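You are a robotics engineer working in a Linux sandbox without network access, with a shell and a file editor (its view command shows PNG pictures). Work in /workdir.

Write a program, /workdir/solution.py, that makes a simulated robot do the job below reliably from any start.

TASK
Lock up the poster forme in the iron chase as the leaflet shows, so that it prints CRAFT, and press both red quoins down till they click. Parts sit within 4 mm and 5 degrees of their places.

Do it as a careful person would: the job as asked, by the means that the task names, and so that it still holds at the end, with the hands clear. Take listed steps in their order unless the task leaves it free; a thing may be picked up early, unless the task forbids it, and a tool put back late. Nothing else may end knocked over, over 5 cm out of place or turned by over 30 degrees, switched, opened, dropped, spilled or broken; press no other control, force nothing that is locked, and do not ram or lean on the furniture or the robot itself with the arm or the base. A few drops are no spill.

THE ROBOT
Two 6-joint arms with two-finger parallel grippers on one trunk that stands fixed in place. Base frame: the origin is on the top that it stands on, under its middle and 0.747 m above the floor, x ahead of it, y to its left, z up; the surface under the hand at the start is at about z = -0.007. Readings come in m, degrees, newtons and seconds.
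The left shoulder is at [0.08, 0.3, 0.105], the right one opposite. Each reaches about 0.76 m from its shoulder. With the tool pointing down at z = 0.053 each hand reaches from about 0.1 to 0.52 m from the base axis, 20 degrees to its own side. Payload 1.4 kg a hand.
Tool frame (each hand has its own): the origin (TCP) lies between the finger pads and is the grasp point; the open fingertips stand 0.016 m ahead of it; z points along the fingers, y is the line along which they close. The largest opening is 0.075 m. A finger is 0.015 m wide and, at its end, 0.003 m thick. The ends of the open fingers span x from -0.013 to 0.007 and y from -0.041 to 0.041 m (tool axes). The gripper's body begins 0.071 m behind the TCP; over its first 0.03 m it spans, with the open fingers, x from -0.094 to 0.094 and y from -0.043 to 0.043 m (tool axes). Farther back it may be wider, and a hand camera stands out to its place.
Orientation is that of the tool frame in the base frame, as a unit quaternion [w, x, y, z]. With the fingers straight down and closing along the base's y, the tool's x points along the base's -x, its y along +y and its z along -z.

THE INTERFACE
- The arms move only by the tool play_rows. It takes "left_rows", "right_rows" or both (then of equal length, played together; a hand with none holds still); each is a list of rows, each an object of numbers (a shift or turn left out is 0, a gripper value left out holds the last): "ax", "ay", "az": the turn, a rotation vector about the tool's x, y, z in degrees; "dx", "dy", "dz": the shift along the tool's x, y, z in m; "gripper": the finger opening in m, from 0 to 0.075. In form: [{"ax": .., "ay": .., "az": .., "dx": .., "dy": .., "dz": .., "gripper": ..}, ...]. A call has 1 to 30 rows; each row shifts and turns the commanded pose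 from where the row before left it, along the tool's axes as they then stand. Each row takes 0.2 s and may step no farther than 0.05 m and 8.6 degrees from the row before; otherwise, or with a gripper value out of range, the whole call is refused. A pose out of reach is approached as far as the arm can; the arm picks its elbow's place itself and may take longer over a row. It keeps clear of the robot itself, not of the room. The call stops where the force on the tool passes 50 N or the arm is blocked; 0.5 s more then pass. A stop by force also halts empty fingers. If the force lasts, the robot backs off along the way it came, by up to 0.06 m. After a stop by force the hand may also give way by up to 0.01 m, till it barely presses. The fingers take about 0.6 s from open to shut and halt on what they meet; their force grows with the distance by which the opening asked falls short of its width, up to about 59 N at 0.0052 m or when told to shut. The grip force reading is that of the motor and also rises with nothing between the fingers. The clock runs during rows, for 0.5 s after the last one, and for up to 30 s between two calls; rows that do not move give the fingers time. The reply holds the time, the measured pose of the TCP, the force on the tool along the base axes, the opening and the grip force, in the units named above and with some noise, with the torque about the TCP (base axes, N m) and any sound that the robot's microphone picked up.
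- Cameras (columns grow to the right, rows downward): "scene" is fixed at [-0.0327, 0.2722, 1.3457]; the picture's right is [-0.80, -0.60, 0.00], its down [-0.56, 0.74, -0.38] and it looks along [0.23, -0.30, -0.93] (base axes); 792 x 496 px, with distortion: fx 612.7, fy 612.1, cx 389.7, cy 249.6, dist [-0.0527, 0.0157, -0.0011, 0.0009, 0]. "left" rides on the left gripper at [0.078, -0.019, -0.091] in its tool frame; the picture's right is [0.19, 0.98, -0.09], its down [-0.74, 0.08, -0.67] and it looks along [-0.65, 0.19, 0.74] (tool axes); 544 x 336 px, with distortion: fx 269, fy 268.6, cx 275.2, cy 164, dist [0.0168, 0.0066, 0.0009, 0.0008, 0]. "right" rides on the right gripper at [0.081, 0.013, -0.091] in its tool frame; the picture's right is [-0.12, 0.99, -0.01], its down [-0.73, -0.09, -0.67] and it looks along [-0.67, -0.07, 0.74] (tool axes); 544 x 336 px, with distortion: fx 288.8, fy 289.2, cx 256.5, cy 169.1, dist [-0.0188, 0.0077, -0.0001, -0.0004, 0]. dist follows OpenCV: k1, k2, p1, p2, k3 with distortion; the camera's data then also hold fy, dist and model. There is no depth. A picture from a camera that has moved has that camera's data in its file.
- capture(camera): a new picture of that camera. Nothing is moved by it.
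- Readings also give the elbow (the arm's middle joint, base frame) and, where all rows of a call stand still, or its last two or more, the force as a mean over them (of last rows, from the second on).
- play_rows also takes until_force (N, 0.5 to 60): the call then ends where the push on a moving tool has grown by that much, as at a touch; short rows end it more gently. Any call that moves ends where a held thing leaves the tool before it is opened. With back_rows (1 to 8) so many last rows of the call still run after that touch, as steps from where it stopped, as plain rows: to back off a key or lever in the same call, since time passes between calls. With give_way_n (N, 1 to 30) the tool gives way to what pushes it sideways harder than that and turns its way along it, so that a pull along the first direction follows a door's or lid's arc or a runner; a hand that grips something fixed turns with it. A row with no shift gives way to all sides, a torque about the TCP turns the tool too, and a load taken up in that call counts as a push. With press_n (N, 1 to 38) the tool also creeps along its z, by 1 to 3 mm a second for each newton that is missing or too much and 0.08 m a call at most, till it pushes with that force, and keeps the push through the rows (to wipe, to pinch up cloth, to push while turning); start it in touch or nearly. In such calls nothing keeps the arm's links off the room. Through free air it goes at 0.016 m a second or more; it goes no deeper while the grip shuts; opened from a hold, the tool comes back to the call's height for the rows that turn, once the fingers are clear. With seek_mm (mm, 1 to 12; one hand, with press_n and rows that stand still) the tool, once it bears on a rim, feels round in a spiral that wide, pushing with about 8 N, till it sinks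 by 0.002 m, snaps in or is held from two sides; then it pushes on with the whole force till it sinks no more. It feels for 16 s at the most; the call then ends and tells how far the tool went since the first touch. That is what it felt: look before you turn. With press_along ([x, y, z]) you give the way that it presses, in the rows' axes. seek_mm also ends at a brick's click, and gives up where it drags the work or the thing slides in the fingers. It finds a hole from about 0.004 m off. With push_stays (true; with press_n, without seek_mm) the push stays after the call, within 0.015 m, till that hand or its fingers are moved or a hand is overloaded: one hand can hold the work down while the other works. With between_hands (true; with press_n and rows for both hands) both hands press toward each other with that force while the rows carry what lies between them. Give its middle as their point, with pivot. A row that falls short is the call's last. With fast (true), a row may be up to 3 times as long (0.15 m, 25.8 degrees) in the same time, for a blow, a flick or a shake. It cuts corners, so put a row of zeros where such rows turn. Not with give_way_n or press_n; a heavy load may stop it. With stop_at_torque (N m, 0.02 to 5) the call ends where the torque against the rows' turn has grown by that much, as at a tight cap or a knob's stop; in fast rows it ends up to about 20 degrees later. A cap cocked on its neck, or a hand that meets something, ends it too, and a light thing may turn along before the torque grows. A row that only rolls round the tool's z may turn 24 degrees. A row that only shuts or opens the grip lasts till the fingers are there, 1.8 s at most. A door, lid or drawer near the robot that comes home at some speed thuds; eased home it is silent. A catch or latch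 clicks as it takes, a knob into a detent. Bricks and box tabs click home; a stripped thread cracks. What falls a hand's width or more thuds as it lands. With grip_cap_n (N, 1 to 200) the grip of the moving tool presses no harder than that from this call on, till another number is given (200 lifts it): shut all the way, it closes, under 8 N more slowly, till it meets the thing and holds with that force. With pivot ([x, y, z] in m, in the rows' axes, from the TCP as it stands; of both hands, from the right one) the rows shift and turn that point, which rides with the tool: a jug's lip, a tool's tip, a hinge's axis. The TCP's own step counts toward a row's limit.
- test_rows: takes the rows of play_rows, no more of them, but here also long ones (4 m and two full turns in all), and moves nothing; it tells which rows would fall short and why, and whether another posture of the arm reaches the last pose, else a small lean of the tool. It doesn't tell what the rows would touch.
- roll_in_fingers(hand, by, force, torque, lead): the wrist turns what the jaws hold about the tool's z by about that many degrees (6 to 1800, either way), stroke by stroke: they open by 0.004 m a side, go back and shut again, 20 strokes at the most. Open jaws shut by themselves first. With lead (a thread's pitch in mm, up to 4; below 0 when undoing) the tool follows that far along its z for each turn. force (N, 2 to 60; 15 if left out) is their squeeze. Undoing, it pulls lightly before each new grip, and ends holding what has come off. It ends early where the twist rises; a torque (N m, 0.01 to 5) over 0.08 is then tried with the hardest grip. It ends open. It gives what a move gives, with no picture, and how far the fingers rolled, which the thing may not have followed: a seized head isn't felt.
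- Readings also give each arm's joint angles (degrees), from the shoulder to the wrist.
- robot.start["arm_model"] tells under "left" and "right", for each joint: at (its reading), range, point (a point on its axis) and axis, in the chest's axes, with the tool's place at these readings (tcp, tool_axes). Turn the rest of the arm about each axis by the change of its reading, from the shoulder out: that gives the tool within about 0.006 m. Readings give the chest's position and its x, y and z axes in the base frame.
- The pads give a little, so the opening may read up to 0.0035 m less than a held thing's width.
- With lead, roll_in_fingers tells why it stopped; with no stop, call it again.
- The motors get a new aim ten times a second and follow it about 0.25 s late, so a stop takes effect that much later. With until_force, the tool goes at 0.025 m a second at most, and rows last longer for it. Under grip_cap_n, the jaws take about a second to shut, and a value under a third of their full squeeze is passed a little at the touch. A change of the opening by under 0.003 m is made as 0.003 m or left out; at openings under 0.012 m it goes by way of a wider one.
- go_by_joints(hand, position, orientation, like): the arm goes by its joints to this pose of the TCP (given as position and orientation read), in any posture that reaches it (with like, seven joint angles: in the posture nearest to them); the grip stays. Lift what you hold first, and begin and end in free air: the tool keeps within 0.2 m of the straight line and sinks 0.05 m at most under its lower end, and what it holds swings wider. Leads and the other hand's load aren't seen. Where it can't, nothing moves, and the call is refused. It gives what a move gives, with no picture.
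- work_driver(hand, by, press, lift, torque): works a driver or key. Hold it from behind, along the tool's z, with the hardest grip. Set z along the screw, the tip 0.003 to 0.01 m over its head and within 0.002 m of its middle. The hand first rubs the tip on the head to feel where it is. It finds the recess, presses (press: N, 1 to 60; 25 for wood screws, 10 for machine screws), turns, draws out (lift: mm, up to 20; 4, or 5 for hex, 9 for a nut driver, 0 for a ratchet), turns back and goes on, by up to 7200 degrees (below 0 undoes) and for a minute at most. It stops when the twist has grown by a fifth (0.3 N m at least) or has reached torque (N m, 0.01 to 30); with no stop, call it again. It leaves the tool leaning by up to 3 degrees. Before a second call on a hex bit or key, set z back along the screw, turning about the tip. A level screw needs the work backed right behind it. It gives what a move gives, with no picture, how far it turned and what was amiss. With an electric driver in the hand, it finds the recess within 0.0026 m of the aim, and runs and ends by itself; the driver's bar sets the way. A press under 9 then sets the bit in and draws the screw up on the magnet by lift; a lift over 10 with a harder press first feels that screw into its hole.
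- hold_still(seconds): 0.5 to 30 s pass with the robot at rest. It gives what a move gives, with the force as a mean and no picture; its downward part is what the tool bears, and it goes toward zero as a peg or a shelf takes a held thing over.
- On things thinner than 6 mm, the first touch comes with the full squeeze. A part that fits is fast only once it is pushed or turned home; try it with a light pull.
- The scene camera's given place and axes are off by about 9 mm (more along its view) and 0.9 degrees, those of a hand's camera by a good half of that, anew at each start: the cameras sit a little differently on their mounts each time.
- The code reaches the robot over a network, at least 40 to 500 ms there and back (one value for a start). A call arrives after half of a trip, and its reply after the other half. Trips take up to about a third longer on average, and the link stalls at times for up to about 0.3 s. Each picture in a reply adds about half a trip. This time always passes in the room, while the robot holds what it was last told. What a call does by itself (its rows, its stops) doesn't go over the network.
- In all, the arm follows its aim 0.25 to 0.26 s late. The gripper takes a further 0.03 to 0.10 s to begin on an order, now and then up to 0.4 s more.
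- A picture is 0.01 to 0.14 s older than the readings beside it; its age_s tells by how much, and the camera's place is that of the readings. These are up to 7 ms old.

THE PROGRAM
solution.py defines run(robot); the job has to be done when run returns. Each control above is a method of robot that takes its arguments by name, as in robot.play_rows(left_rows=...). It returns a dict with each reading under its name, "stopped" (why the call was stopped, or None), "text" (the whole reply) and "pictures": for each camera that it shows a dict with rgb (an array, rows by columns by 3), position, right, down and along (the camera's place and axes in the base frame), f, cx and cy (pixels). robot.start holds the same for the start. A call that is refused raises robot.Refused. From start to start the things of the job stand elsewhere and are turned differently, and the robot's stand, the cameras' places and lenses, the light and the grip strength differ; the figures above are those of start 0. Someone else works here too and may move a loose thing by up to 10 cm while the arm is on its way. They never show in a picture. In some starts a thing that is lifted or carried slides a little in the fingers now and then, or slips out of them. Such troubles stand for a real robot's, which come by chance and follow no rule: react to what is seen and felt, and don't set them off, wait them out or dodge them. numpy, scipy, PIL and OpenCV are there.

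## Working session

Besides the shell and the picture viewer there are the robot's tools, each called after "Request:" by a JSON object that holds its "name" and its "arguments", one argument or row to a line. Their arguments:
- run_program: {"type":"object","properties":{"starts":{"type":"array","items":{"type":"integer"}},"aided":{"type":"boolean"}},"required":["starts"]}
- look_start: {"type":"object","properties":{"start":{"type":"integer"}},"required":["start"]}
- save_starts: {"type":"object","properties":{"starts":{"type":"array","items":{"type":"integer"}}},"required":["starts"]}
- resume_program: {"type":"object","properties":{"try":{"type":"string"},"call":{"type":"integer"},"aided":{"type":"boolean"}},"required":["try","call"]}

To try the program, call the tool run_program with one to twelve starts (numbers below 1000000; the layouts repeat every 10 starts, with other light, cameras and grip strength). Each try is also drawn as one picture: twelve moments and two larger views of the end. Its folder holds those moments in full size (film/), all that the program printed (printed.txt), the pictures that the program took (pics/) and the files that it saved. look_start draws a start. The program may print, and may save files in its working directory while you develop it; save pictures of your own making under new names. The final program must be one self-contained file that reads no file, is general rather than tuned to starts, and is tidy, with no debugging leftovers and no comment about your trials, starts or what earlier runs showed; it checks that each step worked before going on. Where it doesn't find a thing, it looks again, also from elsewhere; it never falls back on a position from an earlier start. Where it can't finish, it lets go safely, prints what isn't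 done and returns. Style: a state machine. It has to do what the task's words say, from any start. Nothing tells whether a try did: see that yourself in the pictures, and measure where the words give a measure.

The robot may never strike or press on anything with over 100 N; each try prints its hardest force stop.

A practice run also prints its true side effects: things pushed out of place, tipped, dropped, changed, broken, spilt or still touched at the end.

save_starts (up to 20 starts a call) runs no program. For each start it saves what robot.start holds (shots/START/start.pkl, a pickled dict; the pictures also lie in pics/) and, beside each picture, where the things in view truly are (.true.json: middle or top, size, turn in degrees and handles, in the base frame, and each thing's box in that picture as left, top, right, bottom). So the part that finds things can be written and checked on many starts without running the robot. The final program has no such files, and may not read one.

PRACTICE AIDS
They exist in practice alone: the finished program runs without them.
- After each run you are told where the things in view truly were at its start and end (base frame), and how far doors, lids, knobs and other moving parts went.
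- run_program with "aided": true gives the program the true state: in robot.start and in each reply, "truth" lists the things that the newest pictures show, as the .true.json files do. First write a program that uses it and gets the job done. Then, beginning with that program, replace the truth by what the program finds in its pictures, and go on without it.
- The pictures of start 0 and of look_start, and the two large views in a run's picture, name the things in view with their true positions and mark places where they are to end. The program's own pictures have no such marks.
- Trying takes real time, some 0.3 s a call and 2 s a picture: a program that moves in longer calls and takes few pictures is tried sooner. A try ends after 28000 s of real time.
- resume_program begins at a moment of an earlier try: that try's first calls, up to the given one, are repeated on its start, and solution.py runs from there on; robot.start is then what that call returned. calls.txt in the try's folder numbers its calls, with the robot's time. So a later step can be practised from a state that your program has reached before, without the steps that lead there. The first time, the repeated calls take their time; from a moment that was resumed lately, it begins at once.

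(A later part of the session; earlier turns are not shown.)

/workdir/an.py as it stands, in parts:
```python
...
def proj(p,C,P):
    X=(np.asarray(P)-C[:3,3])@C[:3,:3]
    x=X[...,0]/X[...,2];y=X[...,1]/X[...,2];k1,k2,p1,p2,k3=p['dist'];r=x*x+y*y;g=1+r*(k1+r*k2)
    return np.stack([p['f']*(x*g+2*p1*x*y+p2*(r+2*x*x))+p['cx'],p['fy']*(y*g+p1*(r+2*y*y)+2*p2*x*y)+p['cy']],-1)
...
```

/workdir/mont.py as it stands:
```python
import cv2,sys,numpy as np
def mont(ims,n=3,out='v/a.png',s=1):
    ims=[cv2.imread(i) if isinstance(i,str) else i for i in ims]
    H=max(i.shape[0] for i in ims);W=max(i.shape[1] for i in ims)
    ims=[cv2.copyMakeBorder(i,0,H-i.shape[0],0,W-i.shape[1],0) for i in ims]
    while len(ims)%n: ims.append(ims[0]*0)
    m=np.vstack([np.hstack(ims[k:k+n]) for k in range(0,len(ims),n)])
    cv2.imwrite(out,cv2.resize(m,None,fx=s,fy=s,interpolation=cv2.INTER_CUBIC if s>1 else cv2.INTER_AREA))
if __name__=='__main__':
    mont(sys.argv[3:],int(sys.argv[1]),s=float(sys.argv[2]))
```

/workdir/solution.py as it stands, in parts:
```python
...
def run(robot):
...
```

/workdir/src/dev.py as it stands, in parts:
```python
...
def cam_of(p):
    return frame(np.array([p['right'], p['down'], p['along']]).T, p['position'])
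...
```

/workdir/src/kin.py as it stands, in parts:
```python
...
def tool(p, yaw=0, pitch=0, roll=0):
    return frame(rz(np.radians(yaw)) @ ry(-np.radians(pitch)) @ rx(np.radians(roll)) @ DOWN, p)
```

View /workdir/v/a.png

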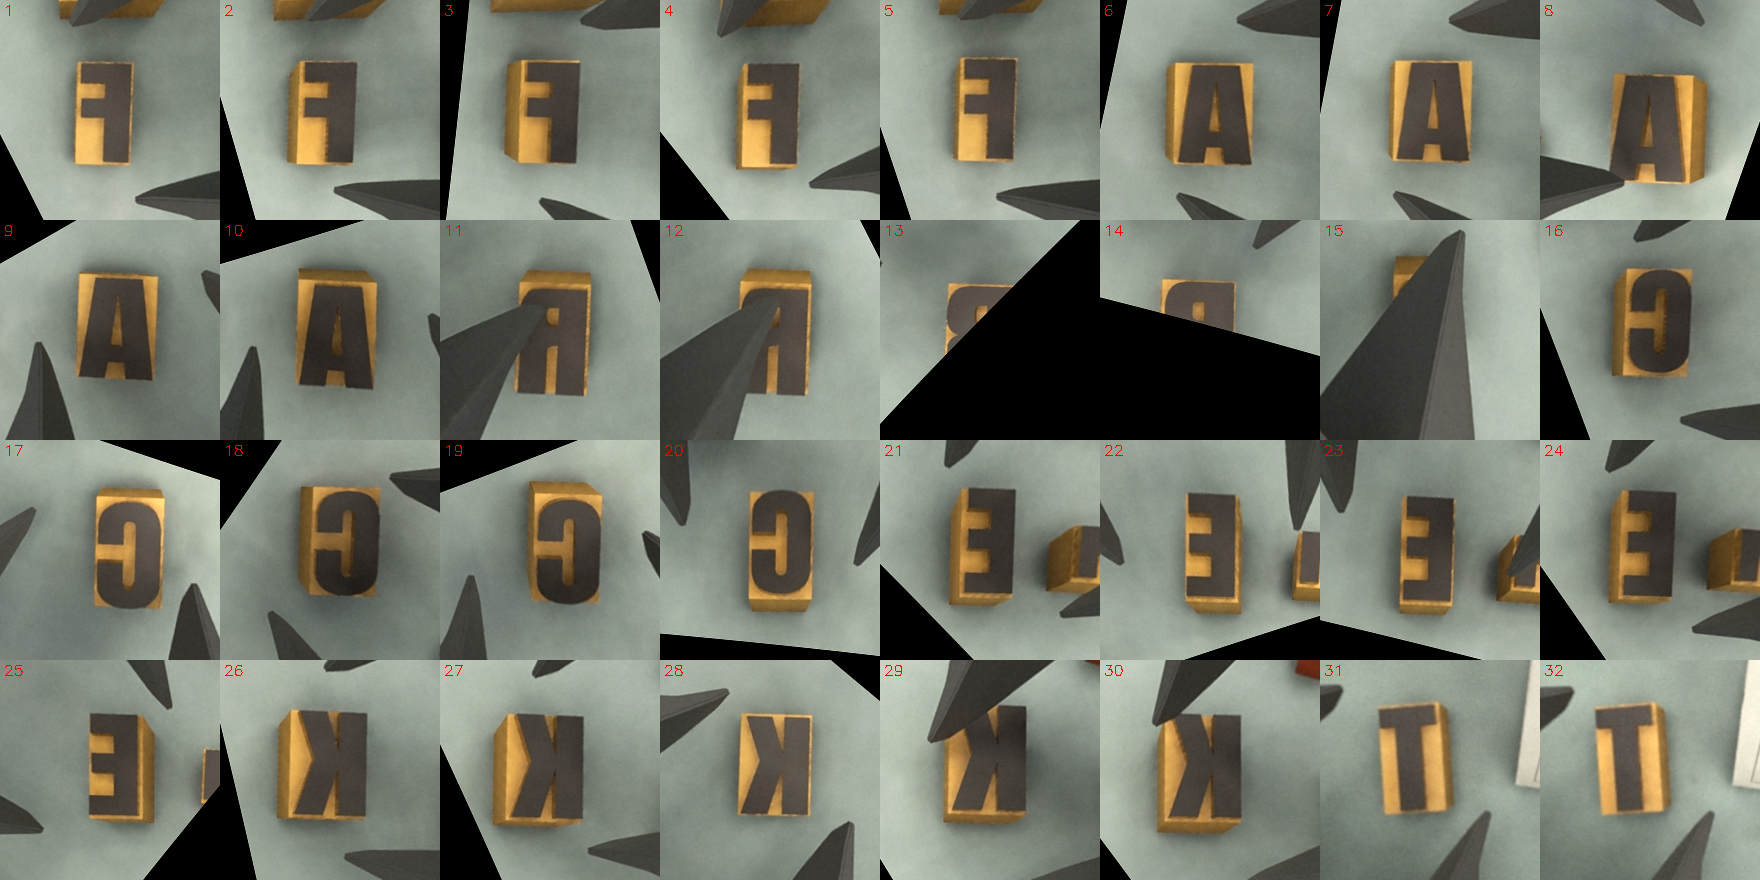

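```bash
cd /workdir && cat > src/a_geo.py <<'E'
"""Locks up the poster forme: sets CRAFT in the chase and presses both quoins home.

The hand cameras measure everything. Shape models are matched to their pictures, and
a Kalman filter turns the matches into the places of the things and the errors of the
arms. Lengths are in metres, angles in radians, and the table top is z = 0.
"""
import itertools
from collections import namedtuple

import cv2
import numpy as np
from scipy import ndimage
from scipy.spatial import ConvexHull
from scipy.spatial.transform import Rotation

MM = 0.001
DEG = np.pi / 180


# ------------------------------------------------------------------ geometry

def rx(a):
    c, s = np.cos(a), np.sin(a)
    return np.array([[1, 0, 0], [0, c, -s], [0, s, c]])


def ry(a):
    c, s = np.cos(a), np.sin(a)
    return np.array([[c, 0, s], [0, 1, 0], [-s, 0, c]])


def rz(a):
    c, s = np.cos(a), np.sin(a)
    return np.array([[c, -s, 0], [s, c, 0], [0, 0, 1]])


def frame(R=None, p=(0, 0, 0)):
    T = np.eye(4)
    if R is not None:
        T[:3, :3] = R
    T[:3, 3] = p
    return T


def shift(x=0.0, y=0.0, z=0.0):
    return frame(None, (x, y, z))


def inv(T):
    return frame(T[:3, :3].T, -T[:3, :3].T @ T[:3, 3])


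def apply(T, points):
    return np.asarray(points) @ T[:3, :3].T + T[:3, 3]


def motion(step):
    """The transform for a step given as (rotation vector, translation)."""
    return frame(cv2.Rodrigues(np.array(step[:3], float))[0], step[3:6])


def step_of(T):
    R = T[:3, :3]
    axis = np.array([R[2, 1] - R[1, 2], R[0, 2] - R[2, 0], R[1, 0] - R[0, 1]]) / 2
    sine, cosine = np.linalg.norm(axis), (np.trace(R) - 1) / 2
    if cosine < -0.9:
        turn = Rotation.from_matrix(R).as_rotvec()
    else:
        turn = axis * (np.arctan2(sine, cosine) / sine if sine > 1e-12 else 1)
    return np.concatenate([turn, T[:3, 3]])


def yaw_of(T):
    return np.arctan2(T[1, 0], T[0, 0])


def tilt_of(T):
    return np.arccos(np.clip(T[2, 2], -1, 1))


def wrap(angle, period=2 * np.pi):
    return (angle + period / 2) % period - period / 2


def unit(v):
    return v / (np.linalg.norm(v, axis=-1, keepdims=True) + 1e-12)


# ---------------------------------------------------------------- kinematics

SIDE = {'left': 1, 'right': -1}
OTHER = {'left': 'right', 'right': 'left'}
SHOULDER = {hand: np.array([0.06, 0.3 * side, 0.1047]) for hand, side in SIDE.items()}
LIMITS = np.radians([[-148, 173], [-88, 118], [2, 175], [-88, 88], [2, 178], [-118, 118]])
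DOWN = np.diag([-1.0, 1.0, -1.0])
WRIST_TO_TOOL = frame(DOWN, (-0.044, 0, -0.1663))
TOOL_TO_WRIST = inv(WRIST_TO_TOOL)
LINK_MASSES = np.array([1.47, 0.98, 0.47, 0.4, 0.7])
LINK_CENTRES = np.array([(0, 0, .132, 1), (.12, 0, .054, 1), (.03, 0, -.06, 1), (0, 0, 0, 1), (-.01, 0, -.075, 1)])


def links(hand, q):
    """The frames of the six links and of the tool."""
    s = SIDE[hand]
    chain = [frame(rz(-s * q[0]), SHOULDER[hand]), frame(ry(q[1]), (0.02, 0, 0)),
             frame(ry(q[2] - np.pi / 2), (0, 0, 0.264)), frame(ry(q[3] - np.pi / 2), (0.245, 0, 0.06)),
             frame(rx(s * (q[4] - np.pi / 2)), (0, 0, -0.074)), frame(rz(s * q[5])), WRIST_TO_TOOL]
    return np.array(list(itertools.accumulate(chain, np.matmul)))


def forward(hand, q):
    return links(hand, q)[-1]


def inverse(hand, T):
    """The joint angles for a tool pose, or None beyond the arm's length."""
    s = SIDE[hand]
    wrist = T @ TOOL_TO_WRIST
    p = wrist[:3, 3] - SHOULDER[hand]
    heading = np.arctan2(p[1], p[0])
    M = rz(-heading) @ wrist[:3, :3]
    pitch, spin = np.arctan2(M[0, 2], M[2, 2]), np.arctan2(M[1, 0], M[1, 1])
    roll = -np.arcsin(np.clip(M[1, 2], -1, 1))
    r = np.hypot(p[0], p[1]) - 0.02 + 0.074 * np.sin(pitch)
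    z = p[2] + 0.074 * np.cos(pitch)
    upper, fore = 0.264, np.hypot(0.245, 0.06)
    cosine = (r * r + z * z - upper ** 2 - fore ** 2) / (2 * upper * fore)
    if abs(cosine) > 1:
        return None
    bend = np.arccos(cosine)
    shoulder = np.arctan2(r, z) - np.arctan2(fore * np.sin(bend), upper + fore * np.cos(bend))
    elbow = bend + np.arctan2(0.06, 0.245)
    return np.array([-s * heading, shoulder, elbow, pitch - shoulder - elbow + np.pi, s * roll + np.pi / 2, s * spin])


def gravity_torque(hand, q):
    s, L = SIDE[hand], links(hand, q)
    axes = np.array([-s * L[0, :3, 2], L[1, :3, 1], L[2, :3, 1], L[3, :3, 1], s * L[4, :3, 0], s * L[5, :3, 2]])
    centres = np.einsum('kij,kj->ki', L[1:6, :3], LINK_CENTRES)
    carried = LINK_MASSES * (np.arange(1, 6) >= np.arange(6)[:, None])
    moment = carried @ centres - carried.sum(1)[:, None] * L[:6, :3, 3]
    return 9.81 * (moment[:, 0] * axes[:, 1] - moment[:, 1] * axes[:, 0])


def tool_reading(reply, hand):
    w, x, y, z = reply[hand + '_orientation']
    return frame(Rotation.from_quat([x, y, z, w]).as_matrix(), reply[hand + '_position'])


def joint_reading(reply, hand):
    return np.radians(np.delete(reply[hand + '_joint angles'], 2))


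def camera_reading(picture):
    axes = np.array([picture['right'], picture['down'], picture['along']]).T
    return frame(Rotation.from_matrix(axes).as_matrix(), picture['position'])
E
cat > t1.py <<'E'
from an import *
log=pickle.load(open('runs/008_start15/log.pkl','rb'))
ims=[]
W=dict(f=27.6,a=37.9,r=34.5,c=31,e=26,k=36.4,t=29.2)
for i in (1,7,11,14,20,22,28,31):
    e=log[i]
    h,r,c,n=e;p=c['pictures'][h];C=cam_of(p)
    t=[t for t in c['truth'] if t['name']==n] or [t for t in log[0][1]['truth'] if t['name']==n];t=t[0]
    print(n,t['size'])
    O=frame(rz(np.radians(t['yaw'])),t['centre'])
    g=(np.arange(448)-224)/6400*1.047
    P=np.stack([*np.meshgrid(g,-g),np.full((448,448),t['size'][2]/2)],-1)@O[:3,:3].T+O[:3,3]
    u=proj(p,C,P).astype('f4');im=cv2.remap(p['rgb'][...,::-1],u[...,0],u[...,1],cv2.INTER_CUBIC)
    im=np.clip(im*1.6,0,255).astype('u1');im[::32,::2]=255;im[::2,::32]=255;im[224]=im[:,224]=(0,0,255);ims.append(im)
mont(ims,4)
ims=[]
for i in range(33,38):
    e=log[i]
    h,r,c,n=e;p=c['pictures'][h];C=cam_of(p)
    t=[t for t in c['truth'] if t['name']==n] or [t for t in log[0][1]['truth'] if t['name']==n];t=t[0]
    O=frame(rz(np.radians(t['yaw'])),t['centre'])
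    g=(np.arange(1280)-640)/6400*1.047;k=(np.arange(320)-160)/6400*1.047
    P=np.stack([*np.meshgrid(g,-k),np.full((320,1280),t['size'][2]/2)],-1)@O[:3,:3].T+O[:3,3]
    u=proj(p,C,P).astype('f4');im=cv2.remap(p['rgb'][...,::-1],u[...,0],u[...,1],cv2.INTER_CUBIC)
    im=np.clip(im*1.6,0,255).astype('u1');im[::32,::2]=255;im[::2,::32]=255;im[160]=im[:,640]=(0,0,255);ims.append(im)
mont(ims[:5:2],1,'v/b.png')
print({k:v for k,v in p.items() if k!='rgb'});print({k:v for k,v in r.items() if k not in('text','truth')})
E
python3 t1.py
```

```text
wooden f letter [0.029, 0.053, 0.024]
wooden a letter [0.04, 0.053, 0.024]
wooden r letter [0.036, 0.053, 0.024]
wooden r letter [0.036, 0.053, 0.024]
wooden c letter [0.032, 0.053, 0.024]
wooden e letter [0.028, 0.054, 0.025]
wooden k letter [0.038, 0.054, 0.025]
wooden t letter [0.031, 0.053, 0.024]
{'position': array([ 0.385, -0.311,  0.184]), 'right': array([ 0.827, -0.562, -0.019]), 'down': array([-0.477, -0.719,  0.506]), 'along': array([-0.298, -0.409, -0.863]), 'f': 260.7, 'cx': 271.9, 'cy': 178.1, 'fy': 260.0, 'dist': array([ 0.014, -0.011,  0.001,  0.002,  0.   ]), 'model': 'radial', 'age_s': 0.031}
{'stopped': None, 'time': 116.2, 'left_position': [0.3036, 0.3007, 0.1184], 'left_orientation': [0.001, 0.004, 1.0, 0.002], 'left_wrist_force': [0.1, -0.5, -0.2], 'left_mean force': [0.82, -0.11, 0.42], 'left_ft_torque': [0.0, -0.03, 0.01], 'left_opening': 0.0751, 'left_grasp_force': 0.1, 'left_joint angles': [0.1, 3.3, 0.0, 102.7, 73.9, 90.3, -0.3], 'left_elbow': [0.095, 0.2999, 0.3688], 'right_position': [0.3453, -0.3637, 0.0785], 'right_orientation': [-0.048, 0.815, 0.575, 0.062], 'right_wrist_force': [0.8, 0.3, -0.5], 'right_mean force': [1.14, -0.78, 0.26], 'right_ft_torque': [0.04, 0.04, -0.01], 'right_opening': 0.0751, 'right_grasp_force':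 0.0, 'right_joint angles': [-26.2, 6.5, 0.0, 110.5, 64.5, 81.1, 83.3], 'right_elbow': [0.1053, -0.3218, 0.367], 'chest position': [0.0003, -0.0003, 0.105], 'chest axes': [[1.0, 0.0, 0.0], [0.0, 1.0, 0.0], [0.0, 0.0, 1.0]], 'pictures': {}}
```

View /workdir/v/a.png

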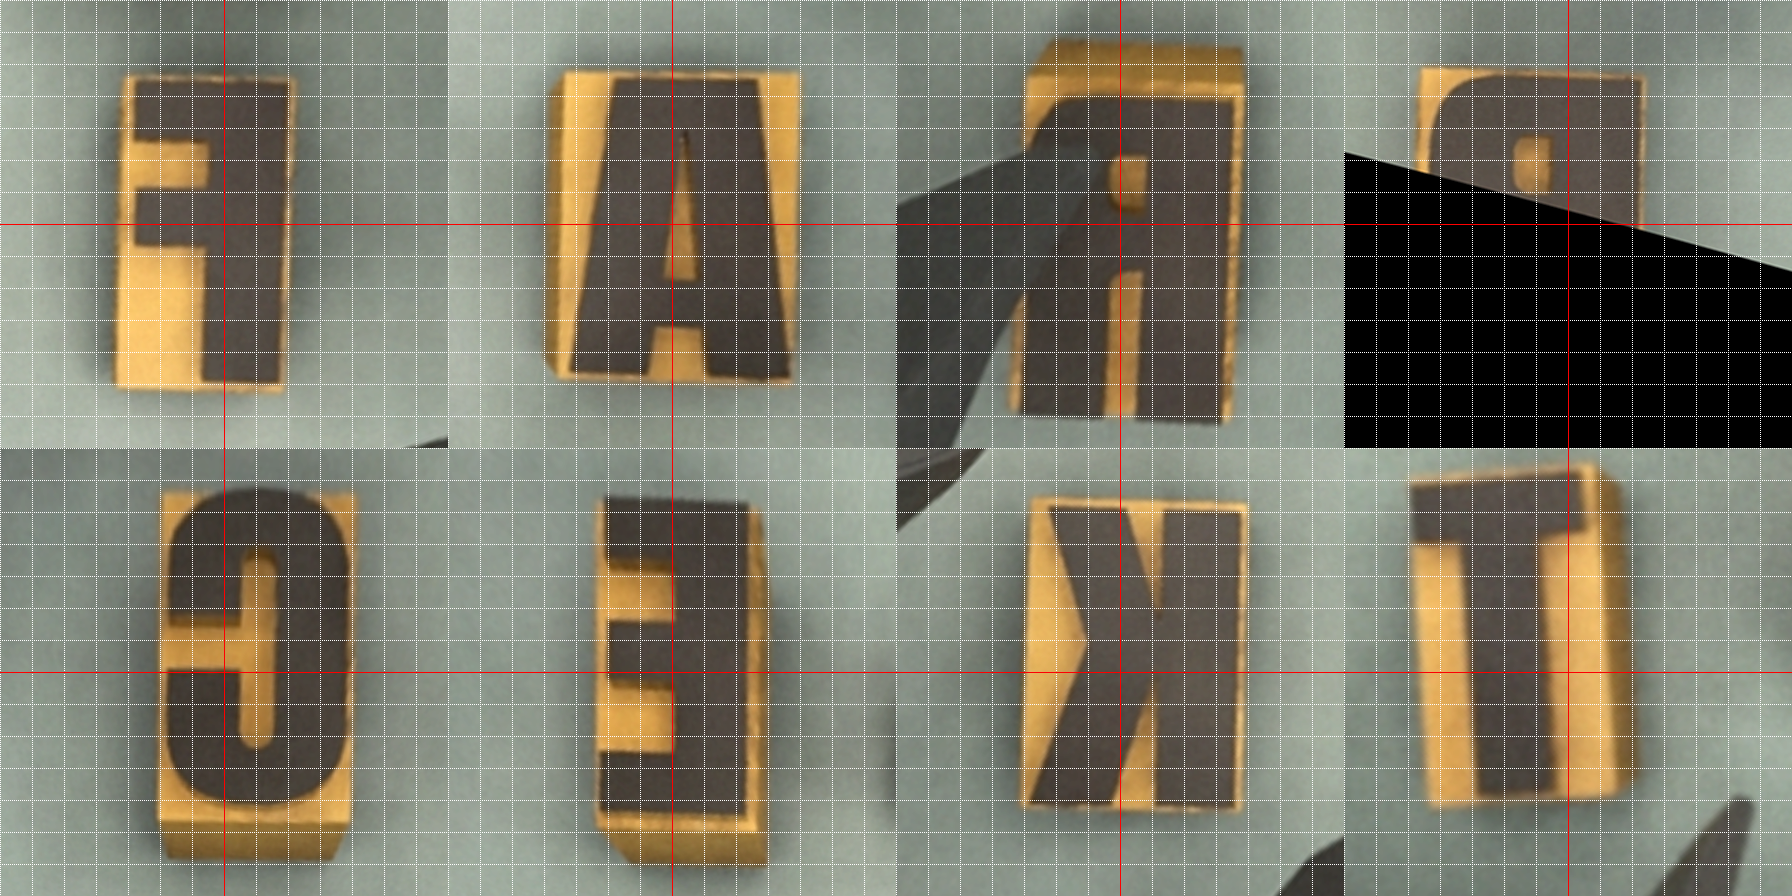

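View /workdir/v/b.png

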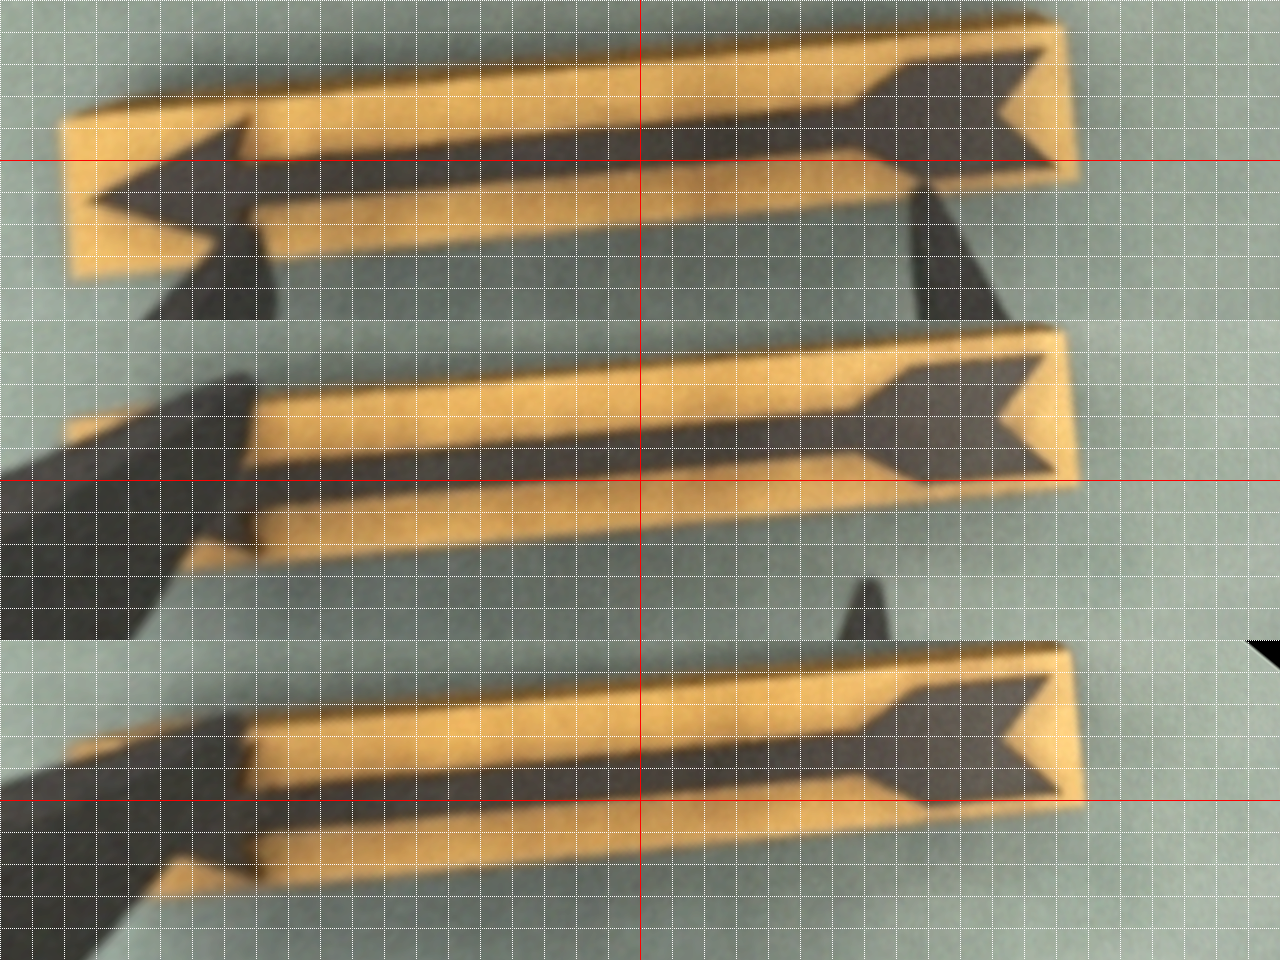

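```bash
cd /workdir && cat > src/b_shapes.py <<'E'


# -------------------------------------------------------------------- shapes
# Outlines are in millimetres at nominal size; the common scale is measured in the run.

TABLE, WOOD, INK, RED, IRON, PLATE, YELLOW, BLACK = range(8)
CUES = np.array([(0, 0, 0), (1, 0, 0), (.1, 0, -.3), (0, 1, 0), (0, 0, -.3), (0, 0, .2), (1, 0, .1), (0, 0, -.5)], 'f4')
Face = namedtuple('Face', 'loops normal material')


class Shape:
    """A solid made of flat faces, with points along the edges that pictures are matched to."""

    def __init__(self, faces, edges=None):
        self.faces = [Face([np.array(loop) * MM for loop in f.loops], f.normal, f.material) for f in faces]
        keys = [(f.material, int(np.argmax(np.r_[f.normal, -f.normal]))) for f in faces]
        tints = sorted(set(keys))
        self.tint = [tints.index(key) for key in keys]
        self.materials = [material for material, _ in tints]
        loops = [np.array(loop) for f in faces for loop in f.loops]
        if edges is None:
            edges = sorted({tuple(sorted((tuple(a), tuple(b)))) for loop in loops for a, b in pairs(loop)})
        points, tangents = [], []
        for a, b in np.array(edges, float):
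            count = max(1, int(np.linalg.norm(b - a) / 1.5))
            points += [a + (b - a) * (k + 0.5) / count for k in range(count)]
            tangents += [unit(b - a)] * count
        self.points, self.tangents = np.array(points) * MM, np.array(tangents)
        low, high = np.vstack(loops).min(0) * MM, np.vstack(loops).max(0) * MM
        self.size = high - low
        self.corners = np.array(list(itertools.product(*zip(low, high))))


def pairs(loop):
    return zip(loop, np.roll(loop, -1, axis=0))


def oblong(width, depth, x=0, y=0):
    return [(x + a * width / 2, y + b * depth / 2) for a, b in ((1, -1), (1, 1), (-1, 1), (-1, -1))]


def raised(loop, z):
    return np.array([(x, y, z) for x, y in loop], float)


def lid(loops, z, material, up=1):
    return [Face([raised(loop, z) for loop in loops], np.array([0.0, 0.0, up]), material)]


def walls(lower, z0, upper, z1, material):
    quads = [(a, b, d, c) for (a, b), (c, d) in zip(pairs(raised(lower, z0)), pairs(raised(upper, z1)))]
    return [Face([quad], unit(np.cross(quad[2] - quad[0], quad[3] - quad[1])), material) for quad in quads]


def loft(sections, material):
    faces = lid([sections[0][0]], sections[0][1], material, -1) + lid([sections[-1][0]], sections[-1][1], material)
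    return faces + [f for a, b in zip(sections, sections[1:]) for f in walls(*a, *b, material)]


def type_block(width, depth, *outlines):
    loops = [np.reshape(outline, (-1, 2)) for outline in outlines]
    body = loft([(oblong(width, depth), 0), (oblong(width, depth), 20.3)], WOOD)
    return Shape(body + lid(loops, 23.3, INK) + [f for loop in loops for f in walls(loop, 20.3, loop, 23.3, WOOD)])


def strip(length):
    return Shape(loft([(oblong(length, 17), 0), (oblong(length, 17), 16)], WOOD))


def quoin(length):
    return Shape(loft([(oblong(length, 15), 0), (oblong(length, 20), 11), (oblong(length, 20), 22)], RED))


def chase():
    outer, inner = oblong(236, 168), oblong(200, 132)[::-1]
    faces = lid([outer, inner], 16, IRON) + walls(outer, 0, outer, 16, IRON) + walls(inner, 4, inner, 16, IRON)
    for material, (x, y, z), size in MARKS:
        faces += lid([oblong(*size, x, y)], z, material)
    return Shape(faces + lid([inner], 4, PLATE))


def finger(side):
    """One finger in tool axes, its pad at y = 0. Only its outline toward the camera is matched."""
    cuts = [(-63, -62, 7.2, 23.6), (-56.3, -62, 6.9, 23.6), (-13.4, -31.7, 5.7, 6.8), (15.3, -7.7, 4.5, 2.6)]
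    sections = [(oblong(front - back, thick, (front + back) / 2, side * thick / 2), z) for z, back, front, thick in cuts]
    line = [(front, side * thick, z) for z, _, front, thick in cuts[1:]] + [(4.5, 0, 15.3), (-7.7, 0, 15.3), (-31.7, 0, -13.4)]
    return Shape(loft(sections, BLACK), list(zip(line, line[1:])))


MARKS = [(RED, (-77.5, 75.4, 16.2), (46, 12.8)), (YELLOW, (-18.7, -56, 4.2), (96, 16)),
         (YELLOW, (90.3, 10.4, 4.2), (16, 51.6))]
SHAPES = {
    'chase': chase(),
    'long strip': strip(161.7),
    'short strip': strip(110.2),
    'long quoin': quoin(100),
    'short quoin': quoin(56),
    'arrow': type_block(161.7, 25.4, [-77, 0, -51, -10.2, -53.5, -3.6, 46, -3.6, 55.5, -9.3, 77.5, -9.3, 69, 0,
                                      77.5, 9.3, 55.5, 9.3, 46, 3.6, -53.5, 3.6, -51, 10.2]),
    'T': type_block(29.2, 50.8, [6.1, -23.8, 6.1, 14.2, 13, 14.2, 13, 23.8, -13, 23.8, -13, 14.2, -6.1, 14.2,
                                 -6.1, -23.8]),
    'F': type_block(27.6, 50.8, [12.2, -23.8, 12.2, 23.8, -12.2, 23.8, -12.2, 14.2, -.2, 14.2, -.2, 6.6, -11.4, 6.6,
                                 -11.4, -2.8, -.2, -2.8, -.2, -23.8]),
    'A': type_block(37.9, 50.8, [17.3, -23.8, 11.5, 23.8, -11.5, 23.8, -17.3, -23.8, -4.6, -23.8, -3.7, -16.2,
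                                 3.7, -16.2, 4.6, -23.8], [2.6, -8.6, -2.6, -8.6, 0, 16]),
    'R': type_block(34.5, 50.8, [15.6, -23.8, 15.6, 23.8, -5, 23.8, -12.5, 20.8, -15.4, 13, -14.2, 6, -10.3, 2.7,
                                 -14, .3, -15.6, -6, -15.6, -23.8, -2.7, -23.8, -2.7, -1.3, 2.2, -1, 2.2, -23.8],
                    [2.2, 6, -3.3, 6.5, -3.3, 13.8, 2.2, 14.3]),
    'C': type_block(31, 50.8, [0, -24.3, 7, -23, 12, -18.8, 14, -11, 14, 11, 12, 18.8, 7, 23, 0, 24.3, -7, 23,
                               -12, 19, -14, 12, -14, 5, -2.7, 5, -2.6, 15, 2.6, 15, 2.6, -15, -2.6, -15, -2.7, -3.4,
                               -14, -3.4, -14, -11, -12, -18.8, -7, -23]),
    'E': type_block(26.2, 50.8, [11.5, -23.8, 11.5, 23.8, -11, 23.8, -11, 14.2, .3, 14.2, .3, 5.2, -10.5, 5.2,
                                 -10.5, -4, .3, -4, .3, -14.2, -11.5, -14.2, -11.5, -23.8]),
    'K': type_block(36.2, 50.8, [16.5, -23.8, 16.5, 23.8, 3.8, 23.8, 3.8, 5, -1.8, 23.8, -14.8, 23.8, -7.8, 2.3,
                                 -16.5, -23.8, -3, -23.8, 3.7, -2.5, 3.7, -23.8]),
}
FINGERS = {side: finger(side) for side in (1, -1)}
PALM = Shape(loft([(oblong(90, 86, -31), -75), (oblong(90, 86, -31), -64)], BLACK))
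LETTERS = tuple('TFARCEK')
SPARE_LETTERS = ('E', 'K')
PLAIN = ('long strip', 'short strip', 'long quoin', 'short quoin')
E
cat > src/c_vision.py <<'E'


# -------------------------------------------------------------------- vision

Item = namedtuple('Item', 'shape pose scale')
Match = namedtuple('Match', 'pose information gradient support count misfit')
CONTRAST = np.array([[.33, .34, .33], [.8, -.8, 0], [.35, .35, -.7]], 'f4')


def sample(image, uv):
    flat = np.ascontiguousarray(uv, 'f4').reshape(len(uv), -1, 2)
    values = cv2.remap(image, flat, None, cv2.INTER_LINEAR, borderMode=cv2.BORDER_REPLICATE)
    return values.reshape(uv.shape[:-1] + image.shape[2:])


def blur(image, sigma):
    return cv2.GaussianBlur(image, (0, 0), sigma)


def disc(radius):
    return cv2.getStructuringElement(cv2.MORPH_ELLIPSE, (2 * radius + 1, 2 * radius + 1))


def grow(mask, radius):
    return cv2.dilate(mask.astype('u1'), disc(radius)) > 0


def shrink(mask, radius):
    return cv2.erode(mask.astype('u1'), disc(radius)) > 0


class Picture:
    """An undistorted picture. All poses given to it are in its camera's frame."""

    def __init__(self, data):
        self.height, self.width = data['rgb'].shape[:2]
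        self.f, self.centre = data['f'], np.array([data['cx'], data['cy']])
        ideal = np.array([[self.f, 0, data['cx']], [0, self.f, data['cy']], [0, 0, 1]])
        lens = ideal.copy()
        lens[1, 1] = data.get('fy', self.f)
        maps = cv2.initUndistortRectifyMap(lens, np.array(data.get('dist', [0] * 5), float), None, ideal,
                                           (self.width, self.height), cv2.CV_32FC1)
        self.rgb = cv2.remap(data['rgb'], *maps, cv2.INTER_CUBIC, borderMode=cv2.BORDER_REPLICATE).astype('f4')
        self.valid = np.pad(((maps[0] > 2) & (maps[0] < self.width - 3) & (maps[1] > 2)
                             & (maps[1] < self.height - 3))[3:-3, 3:-3], 3)
        self.tones = self.rgb @ CONTRAST.T
        self.clear = self.valid
        self.balance(np.ones(3))

    def balance(self, gains):
        """Works out the cues (wood or yellow, red, lightness) under this white balance."""
        smooth = blur(self.rgb, 0.7) * np.float32(gains)
        self.level = np.median(smooth[:self.height // 2])
        r, g, b = np.log(smooth + 0.06 * self.level).transpose(2, 0, 1)
        self.hues = np.dstack([r - g, g - b, (r + g + b) / 3 - np.log(self.level)])
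        red = np.clip((r - g - 0.25 * (g - b) - 0.2) / 0.15, 0, 1)
        warm = np.clip((1.5 * (r - g) + g - b - 0.18) / 0.25, 0, 1)
        self.cues = np.dstack([warm * (1 - red), red, np.clip(0.7 * self.hues[..., 2], -0.9, 0.4)])

    def project(self, points):
        return points[..., :2] / np.maximum(points[..., 2:], 0.005) * self.f + self.centre

    def rays(self, uv):
        return np.concatenate([(uv - self.centre) / self.f, np.ones(np.shape(uv)[:-1] + (1,))], -1)

    def lookup(self, mask, points):
        x, y = np.moveaxis(np.rint(self.project(points)).astype(int), -1, 0)
        return mask[y.clip(0, self.height - 1), x.clip(0, self.width - 1)] & (points[..., 2] > 0.02)

    def window(self, item, margin):
        uv = self.project(apply(item.pose, item.shape.corners * item.scale))
        low = np.clip(uv.min(0) - margin, 0, (self.width - 2, self.height - 2)).astype(int)
        return low, np.clip(uv.max(0) + margin, low + 2, (self.width, self.height)).astype(int)

    def flow(self, pose, points, normals):
        """How far the edge points move along their picture normals per step of the pose."""
        P = apply(pose, points)
        pull = np.c_[normals, -(normals * P[:, :2]).sum(1) / P[:, 2]] * (self.f / P[:, 2:]) @ pose[:3, :3]
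        return np.c_[np.cross(points, pull), pull]


class Sketch:
    """What a window of a picture would show of the items; the first item is the subject."""

    def __init__(self, picture, items, window=None, fine=3):
        self.picture, self.subject, self.fine = picture, items[0], fine
        self.low, high = window or picture.window(items[0], 12)
        self.size = high - self.low
        self.crop = np.s_[self.low[1]:high[1], self.low[0]:high[0]]
        self.labels = np.zeros(self.size[::-1] * fine, 'i2')
        self.nearness = np.zeros(self.labels.shape, 'f4')
        materials = [TABLE]
        for item in items:
            a, b = picture.window(item, 1)
            if (a < high).all() and (b > self.low).all():
                for face, tint in zip(item.shape.faces, item.shape.tint):
                    self.draw(face, item, len(materials) + tint)
            materials += item.shape.materials
        self.materials = np.array(materials)
        self.coarse = np.ascontiguousarray(self.labels[fine // 2::fine, fine // 2::fine])
        self.own = (self.coarse > 0) & (self.coarse <= len(items[0].shape.materials))

    def to_grid(self, uv):
        return (uv - self.low + 0.5) * self.fine - 0.5

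    def draw(self, face, item, label):
        normal = item.pose[:3, :3] @ face.normal
        distance = face.normal @ face.loops[0][0] * item.scale + normal @ item.pose[:3, 3]
        if distance > -1e-4:
            return
        loops = [self.to_grid(self.picture.project(apply(item.pose, loop * item.scale))) for loop in face.loops]
        x0, y0 = corner = np.maximum(loops[0].min(0), 0).astype(int)
        x1, y1 = np.minimum(loops[0].max(0) + 2, self.size * self.fine).astype(int)
        if x0 >= x1 or y0 >= y1:
            return
        inside = np.zeros((y1 - y0, x1 - x0), 'u1')
        cv2.fillPoly(inside, [np.rint((loop - corner) * 16).astype('i4') for loop in loops], 1, shift=4)
        cx, cy = self.to_grid(self.picture.centre)
        a, b = normal[:2] / (distance * self.picture.f * self.fine)
        near = (np.float32(a * (np.arange(x0, x1) - cx) + normal[2] / distance)
                + np.float32(b * (np.arange(y0, y1) - cy))[:, None])
        front = inside.view(bool) & (near > self.nearness[y0:y1, x0:x1])
        np.copyto(self.nearness[y0:y1, x0:x1], near, where=front)
        np.copyto(self.labels[y0:y1, x0:x1], label, where=front)

    def paint(self, colours, sigma):
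        return blur(cv2.resize(np.take(colours, self.labels, axis=0), tuple(self.size), interpolation=cv2.INTER_AREA), sigma)

    def colours(self):
        """The tone that each label has in the real picture."""
        tones = self.picture.tones[self.crop]
        pure = cv2.dilate(self.coarse, disc(1)) == cv2.erode(self.coarse, disc(1))
        near = grow(self.own, 7)
        colours = np.tile(np.median(tones[::4, ::4], axis=(0, 1)), (len(self.materials), 1))
        for label in np.unique(self.coarse[near]):
            area = (self.coarse == label) & near
            core = area & pure
            colours[label] = np.median(tones[core if core.sum() > 5 else area], axis=0)
        return colours

    def edges(self):
        """The subject's visible edge points, with their places and normals in the picture."""
        shape, pose, scale = self.subject
        P = apply(pose, shape.points * scale)
        uv = self.picture.project(P)
        along = self.picture.project(P + shape.tangents @ pose[:3, :3].T * MM) - uv
        behind = sample(cv2.erode(self.nearness, np.ones((3, 3))), np.rint(self.to_grid(uv)))
        seen = self.picture.lookup(self.picture.clear, P) & (behind * (P[:, 2] - 0.8 * MM) < 1)
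        seen &= np.linalg.norm(along, axis=1) * P[:, 2] > 0.3 * MM * self.picture.f
        index = np.flatnonzero(seen)
        index = index[np.unique((uv[index] // 2.5) @ (1, 1000), return_index=True)[1]]
        index = np.sort(index)[::1 + len(index) // 500]
        return shape.points[index] * scale, uv[index], unit(along[index])[:, ::-1] * (1, -1)


def search(picture, item, others, spread):
    """The pose within the covariance `spread` whose edges best meet those of the cues."""
    sketch = Sketch(picture, [item] + others, fine=1)
    points, uv, normals = sketch.edges()
    model = sketch.paint(CUES[sketch.materials], 1.0)
    jump = sample(model, uv - sketch.low + 2 * normals) - sample(model, uv - sketch.low - 2 * normals)
    keep = np.flatnonzero(np.linalg.norm(jump, axis=1) > 0.2)
    if len(keep) < 8:
        return item.pose
    keep = keep[::1 + len(keep) // 110]
    points, normals, jump = points[keep], normals[keep], jump[keep]
    values, vectors = np.linalg.eigh(spread)
    root = vectors * np.sqrt(np.maximum(values, 0))
    reach = np.sqrt(((picture.flow(item.pose, points, normals) @ root) ** 2).sum(1).mean())
    random, best, width = np.random.default_rng(0), np.zeros((1, 6)), 1.3
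    while reach * width > 1.2:
        count = 2500 if reach * width > 8 else 500
        trials = np.vstack([best, best[random.integers(len(best), size=count)] + random.normal(0, width, (count, 6))])
        steps = trials @ root.T
        moved = points @ Rotation.from_rotvec(steps[:, :3]).as_matrix().transpose(0, 2, 1) + steps[:, None, 3:]
        uv = picture.project(apply(item.pose, moved))
        gap = np.clip(reach * width / 3, 2, 5)
        cues = blur(picture.cues, gap / 2.5)
        met = ((sample(cues, uv + gap * normals) - sample(cues, uv - gap * normals)) * jump).sum(2) / (jump ** 2).sum(1)
        score = np.clip(met, -0.3, 0.8) @ unit(np.linalg.norm(jump, axis=1)) / np.sqrt(len(jump))
        best = trials[np.argsort(0.003 * (trials ** 2).sum(1) - score)[:12]]
        width /= 2.5
    return item.pose @ motion(root @ best[0])


def refine(picture, item, others, spread, rounds=((5, 3), (2, 2))):
    """Fits the pose by sliding the sketch's edge profiles over the picture. None if out of sight."""
    pose, stiffness = item.pose, np.linalg.inv(spread + 1e-12 * np.eye(6))
    taps = np.arange(-2.5, 2.6, 0.5)
    for ranges in rounds:
        sketch = Sketch(picture, [item._replace(pose=pose)] + others)
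        points, uv, normals = sketch.edges()
        if len(points) < 10:
            return None
        model = sample(sketch.paint(sketch.colours(), 0.7), (uv - sketch.low)[:, None] + normals[:, None] * taps[:, None])
        model -= model.mean(1, keepdims=True)
        power = np.sqrt((model ** 2).sum((1, 2)))
        keep = np.linalg.norm(np.diff(model[:, 3:8], axis=1), axis=2).sum(1) > 0.06 * picture.level
        if keep.sum() < 10:
            return None
        points, normals, model, power = points[keep], normals[keep], model[keep], power[keep]
        trust = np.minimum(power / (0.5 * picture.level), 1)
        rows = np.arange(len(points))
        for reach in ranges:
            uv = picture.project(apply(pose, points))
            line = uv[:, None] + normals[:, None] * np.arange(-reach - 3, reach + 3.1, 0.5)[:, None]
            real = sum(sample(picture.tones, line + (normals[:, ::-1] * (a, -a))[:, None]) for a in (-.7, .7)) / 2
            real = np.lib.stride_tricks.sliding_window_view(real, len(taps), axis=1)
            real = real - real.mean(3, keepdims=True)
            norm = np.sqrt((real ** 2).sum((2, 3)) + (0.3 * power[:, None]) ** 2) * power[:, None]
            likeness = np.einsum('nsct,ntc->ns', real, model) / norm
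            peak = likeness[:, 1:-1].argmax(1) + 1
            a, b, c = (likeness[rows, peak + k] for k in (-1, 0, 1))
            slide = (peak + np.clip(0.5 * (a - c) / (a - 2 * b + c - 1e-6), -1, 1)) / 2 - reach - 0.5
            found, aim = trust * ((b > 0.6) & (b >= a) & (b >= c)), uv + normals * slide[:, None]
            for _ in range(4):
                error = ((picture.project(apply(pose, points)) - aim) * normals).sum(1)
                flow = picture.flow(pose, points, normals)
                weight = found / (1 + (3.5 * error / reach) ** 2) * min(1, 30 / trust.sum()) / 0.5 ** 2
                information, gradient = flow.T @ (flow * weight[:, None]), flow.T @ (error * weight)
                step = -np.linalg.solve(information + stiffness, gradient + stiffness @ step_of(inv(item.pose) @ pose))
                pose, gradient = pose @ motion(step), gradient + information @ step
    area = sketch.own & picture.clear[sketch.crop]
    misfit = np.abs(sketch.paint(CUES[sketch.materials], 1.0) - picture.cues[sketch.crop])[area, :2].sum() / (area.sum() + 1)
    return Match(pose, information, gradient, found[np.abs(error) < 1].sum() / trust.sum(), len(points), misfit)


def locate(picture, item, others, spread):
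    return refine(picture, item._replace(pose=search(picture, item, others, spread)), others, spread)
E
cat > build.sh <<'E'
#!/bin/bash
cd /workdir; cat src/[a-h]_*.py > lib.py
E
chmod +x build.sh; ./build.sh
cat > dv.py <<'E'
from lib import *
import pickle,glob,time,sys
from mont import mont
np.set_printoptions(precision=3,suppress=True,linewidth=170)
def overlay(pic,items,s=1,gain=1,only=None):
    im=cv2.resize(np.clip(pic.rgb[...,::-1]*gain*110/pic.level,0,255).astype('u1'),None,fx=s,fy=s,interpolation=cv2.INTER_CUBIC)
    for k,it in enumerate(items[:only]):
        sk=Sketch(pic,[it]+items[:k]+items[k+1:],fine=2)
        for u in sk.edges()[1]:
            x,y=np.rint((u+.5)*s-.5).astype(int); im[y:y+1+(s>2),x:x+1+(s>2)]=(255,255,0) if k%2 else (255,0,255)
    return im
E
cat > t1.py <<'E'
from dv import *
log=pickle.load(open('runs/008_start15/log.pkl','rb'))
ims=[]
for i,e in enumerate(log):
    if e[0] not in SIDE: continue
    h,r,c,n=e;p=c['pictures'][h];C=camera_reading(p);pic=Picture(p)
    X=inv(tool_reading(r,h))@C;w=r[h+'_opening']
    hand=[Item(FINGERS[s],inv(X)@shift(0,s*w/2),1) for s in (1,-1)]+[Item(PALM,inv(X),1)]
    m=Sketch(pic,hand,(np.zeros(2,int),np.array([544,336])),1).labels>0
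    g=np.median(pic.rgb[shrink(m,12)],0);pic.balance(g.mean()/g);pic.clear=pic.valid&~grow(m,6)
    t=[t for t in c['truth'] if t['name']==n] or [t for t in log[0][1]['truth'] if t['name']==n];t=t[0]
    O=frame(rz(np.radians(t['yaw']+90*('short wedge' in n))),np.array(t['centre'])-(0,0,t['size'][2]/2))
    k=n.split()[1].upper() if 'letter' in n else 'arrow' if 'arrow' in n else n.replace('wedge ','')
    t0=time.time()
    M=locate(pic,Item(SHAPES[k],inv(C)@O,1.047),hand,np.diag([.04,.04,.05,.005,.005,.005])**2)
    if M is None: print(i,k,None);continue
    print(i,k,round(M.support,2),M.count,round(M.misfit,2),round(time.time()-t0,2),end=' | ')
    im=overlay(pic,[Item(SHAPES[k],M.pose,1.047)]+hand,3);u=pic.project(apply(M.pose,[0,0,.02]))*3
    if i in(2,3,7,8,10,11,16,17,21,27,31,33,38,39,40): ims.append(cv2.getRectSubPix(im,(400,400),tuple(u)))
mont(ims,5,s=.9)
E
python3 t1.py
```

```text
1 F 0.98 247 0.14 0.05 | 2 F 0.93 274 0.09 0.04 | 3 F 0.93 263 0.09 0.05 | 4 F 0.97 282 0.1 0.04 | 5 F 0.98 264 0.12 0.04 | 6 A 0.98 324 0.16 0.04 | 7 A 0.99 306 0.16 0.04 | 8 A 0.93 329 0.12 0.05 | 9 A 0.98 315 0.15 0.05 | 10 A 0.94 323 0.13 0.04 | 11 R 0.9 268 0.14 0.04 | 12 R 0.92 237 0.13 0.05 | 13 R 0.77 84 0.15 0.03 | 14 R 0.83 107 0.13 0.03 | 15 R 0.67 20 0.05 0.02 | 16 C 0.85 332 0.12 0.04 | 17 C 0.88 289 0.13 0.04 | 18 C 0.89 324 0.11 0.04 | 19 C 0.9 311 0.1 0.05 | 20 C 0.89 294 0.13 0.04 | 21 E 0.88 296 0.11 0.04 | 22 E 0.86 305 0.13 0.04 | 23 E 0.96 283 0.15 0.04 | 24 E 0.88 299 0.11 0.04 | 25 E 0.92 318 0.13 0.04 | 26 K 0.92 345 0.1 0.05 | 27 K 0.9 357 0.1 0.05 | 28 K 0.98 278 0.15 0.04 | 29 K 0.97 283 0.12 0.04 | 30 K 0.95 322 0.11 0.04 | 31 T 1.0 227 0.12 0.04 | 32 T 1.0 231 0.12 0.04 | 33 arrow 1.0 481 0.12 0.06 | 34 arrow 0.99 447 0.13 0.06 | 35 arrow 0.99 398 0.12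 0.06 | 36 arrow 0.97 291 0.1 0.05 | 37 arrow 1.0 410 0.12 0.06 | 38 long quoin 0.68 253 0.07 0.04 | 39 long quoin 0.68 249 0.04 0.04 | 40 short quoin 0.76 164 0.04 0.03 | 41 short quoin 0.82 167 0.06 0.03 | 
```

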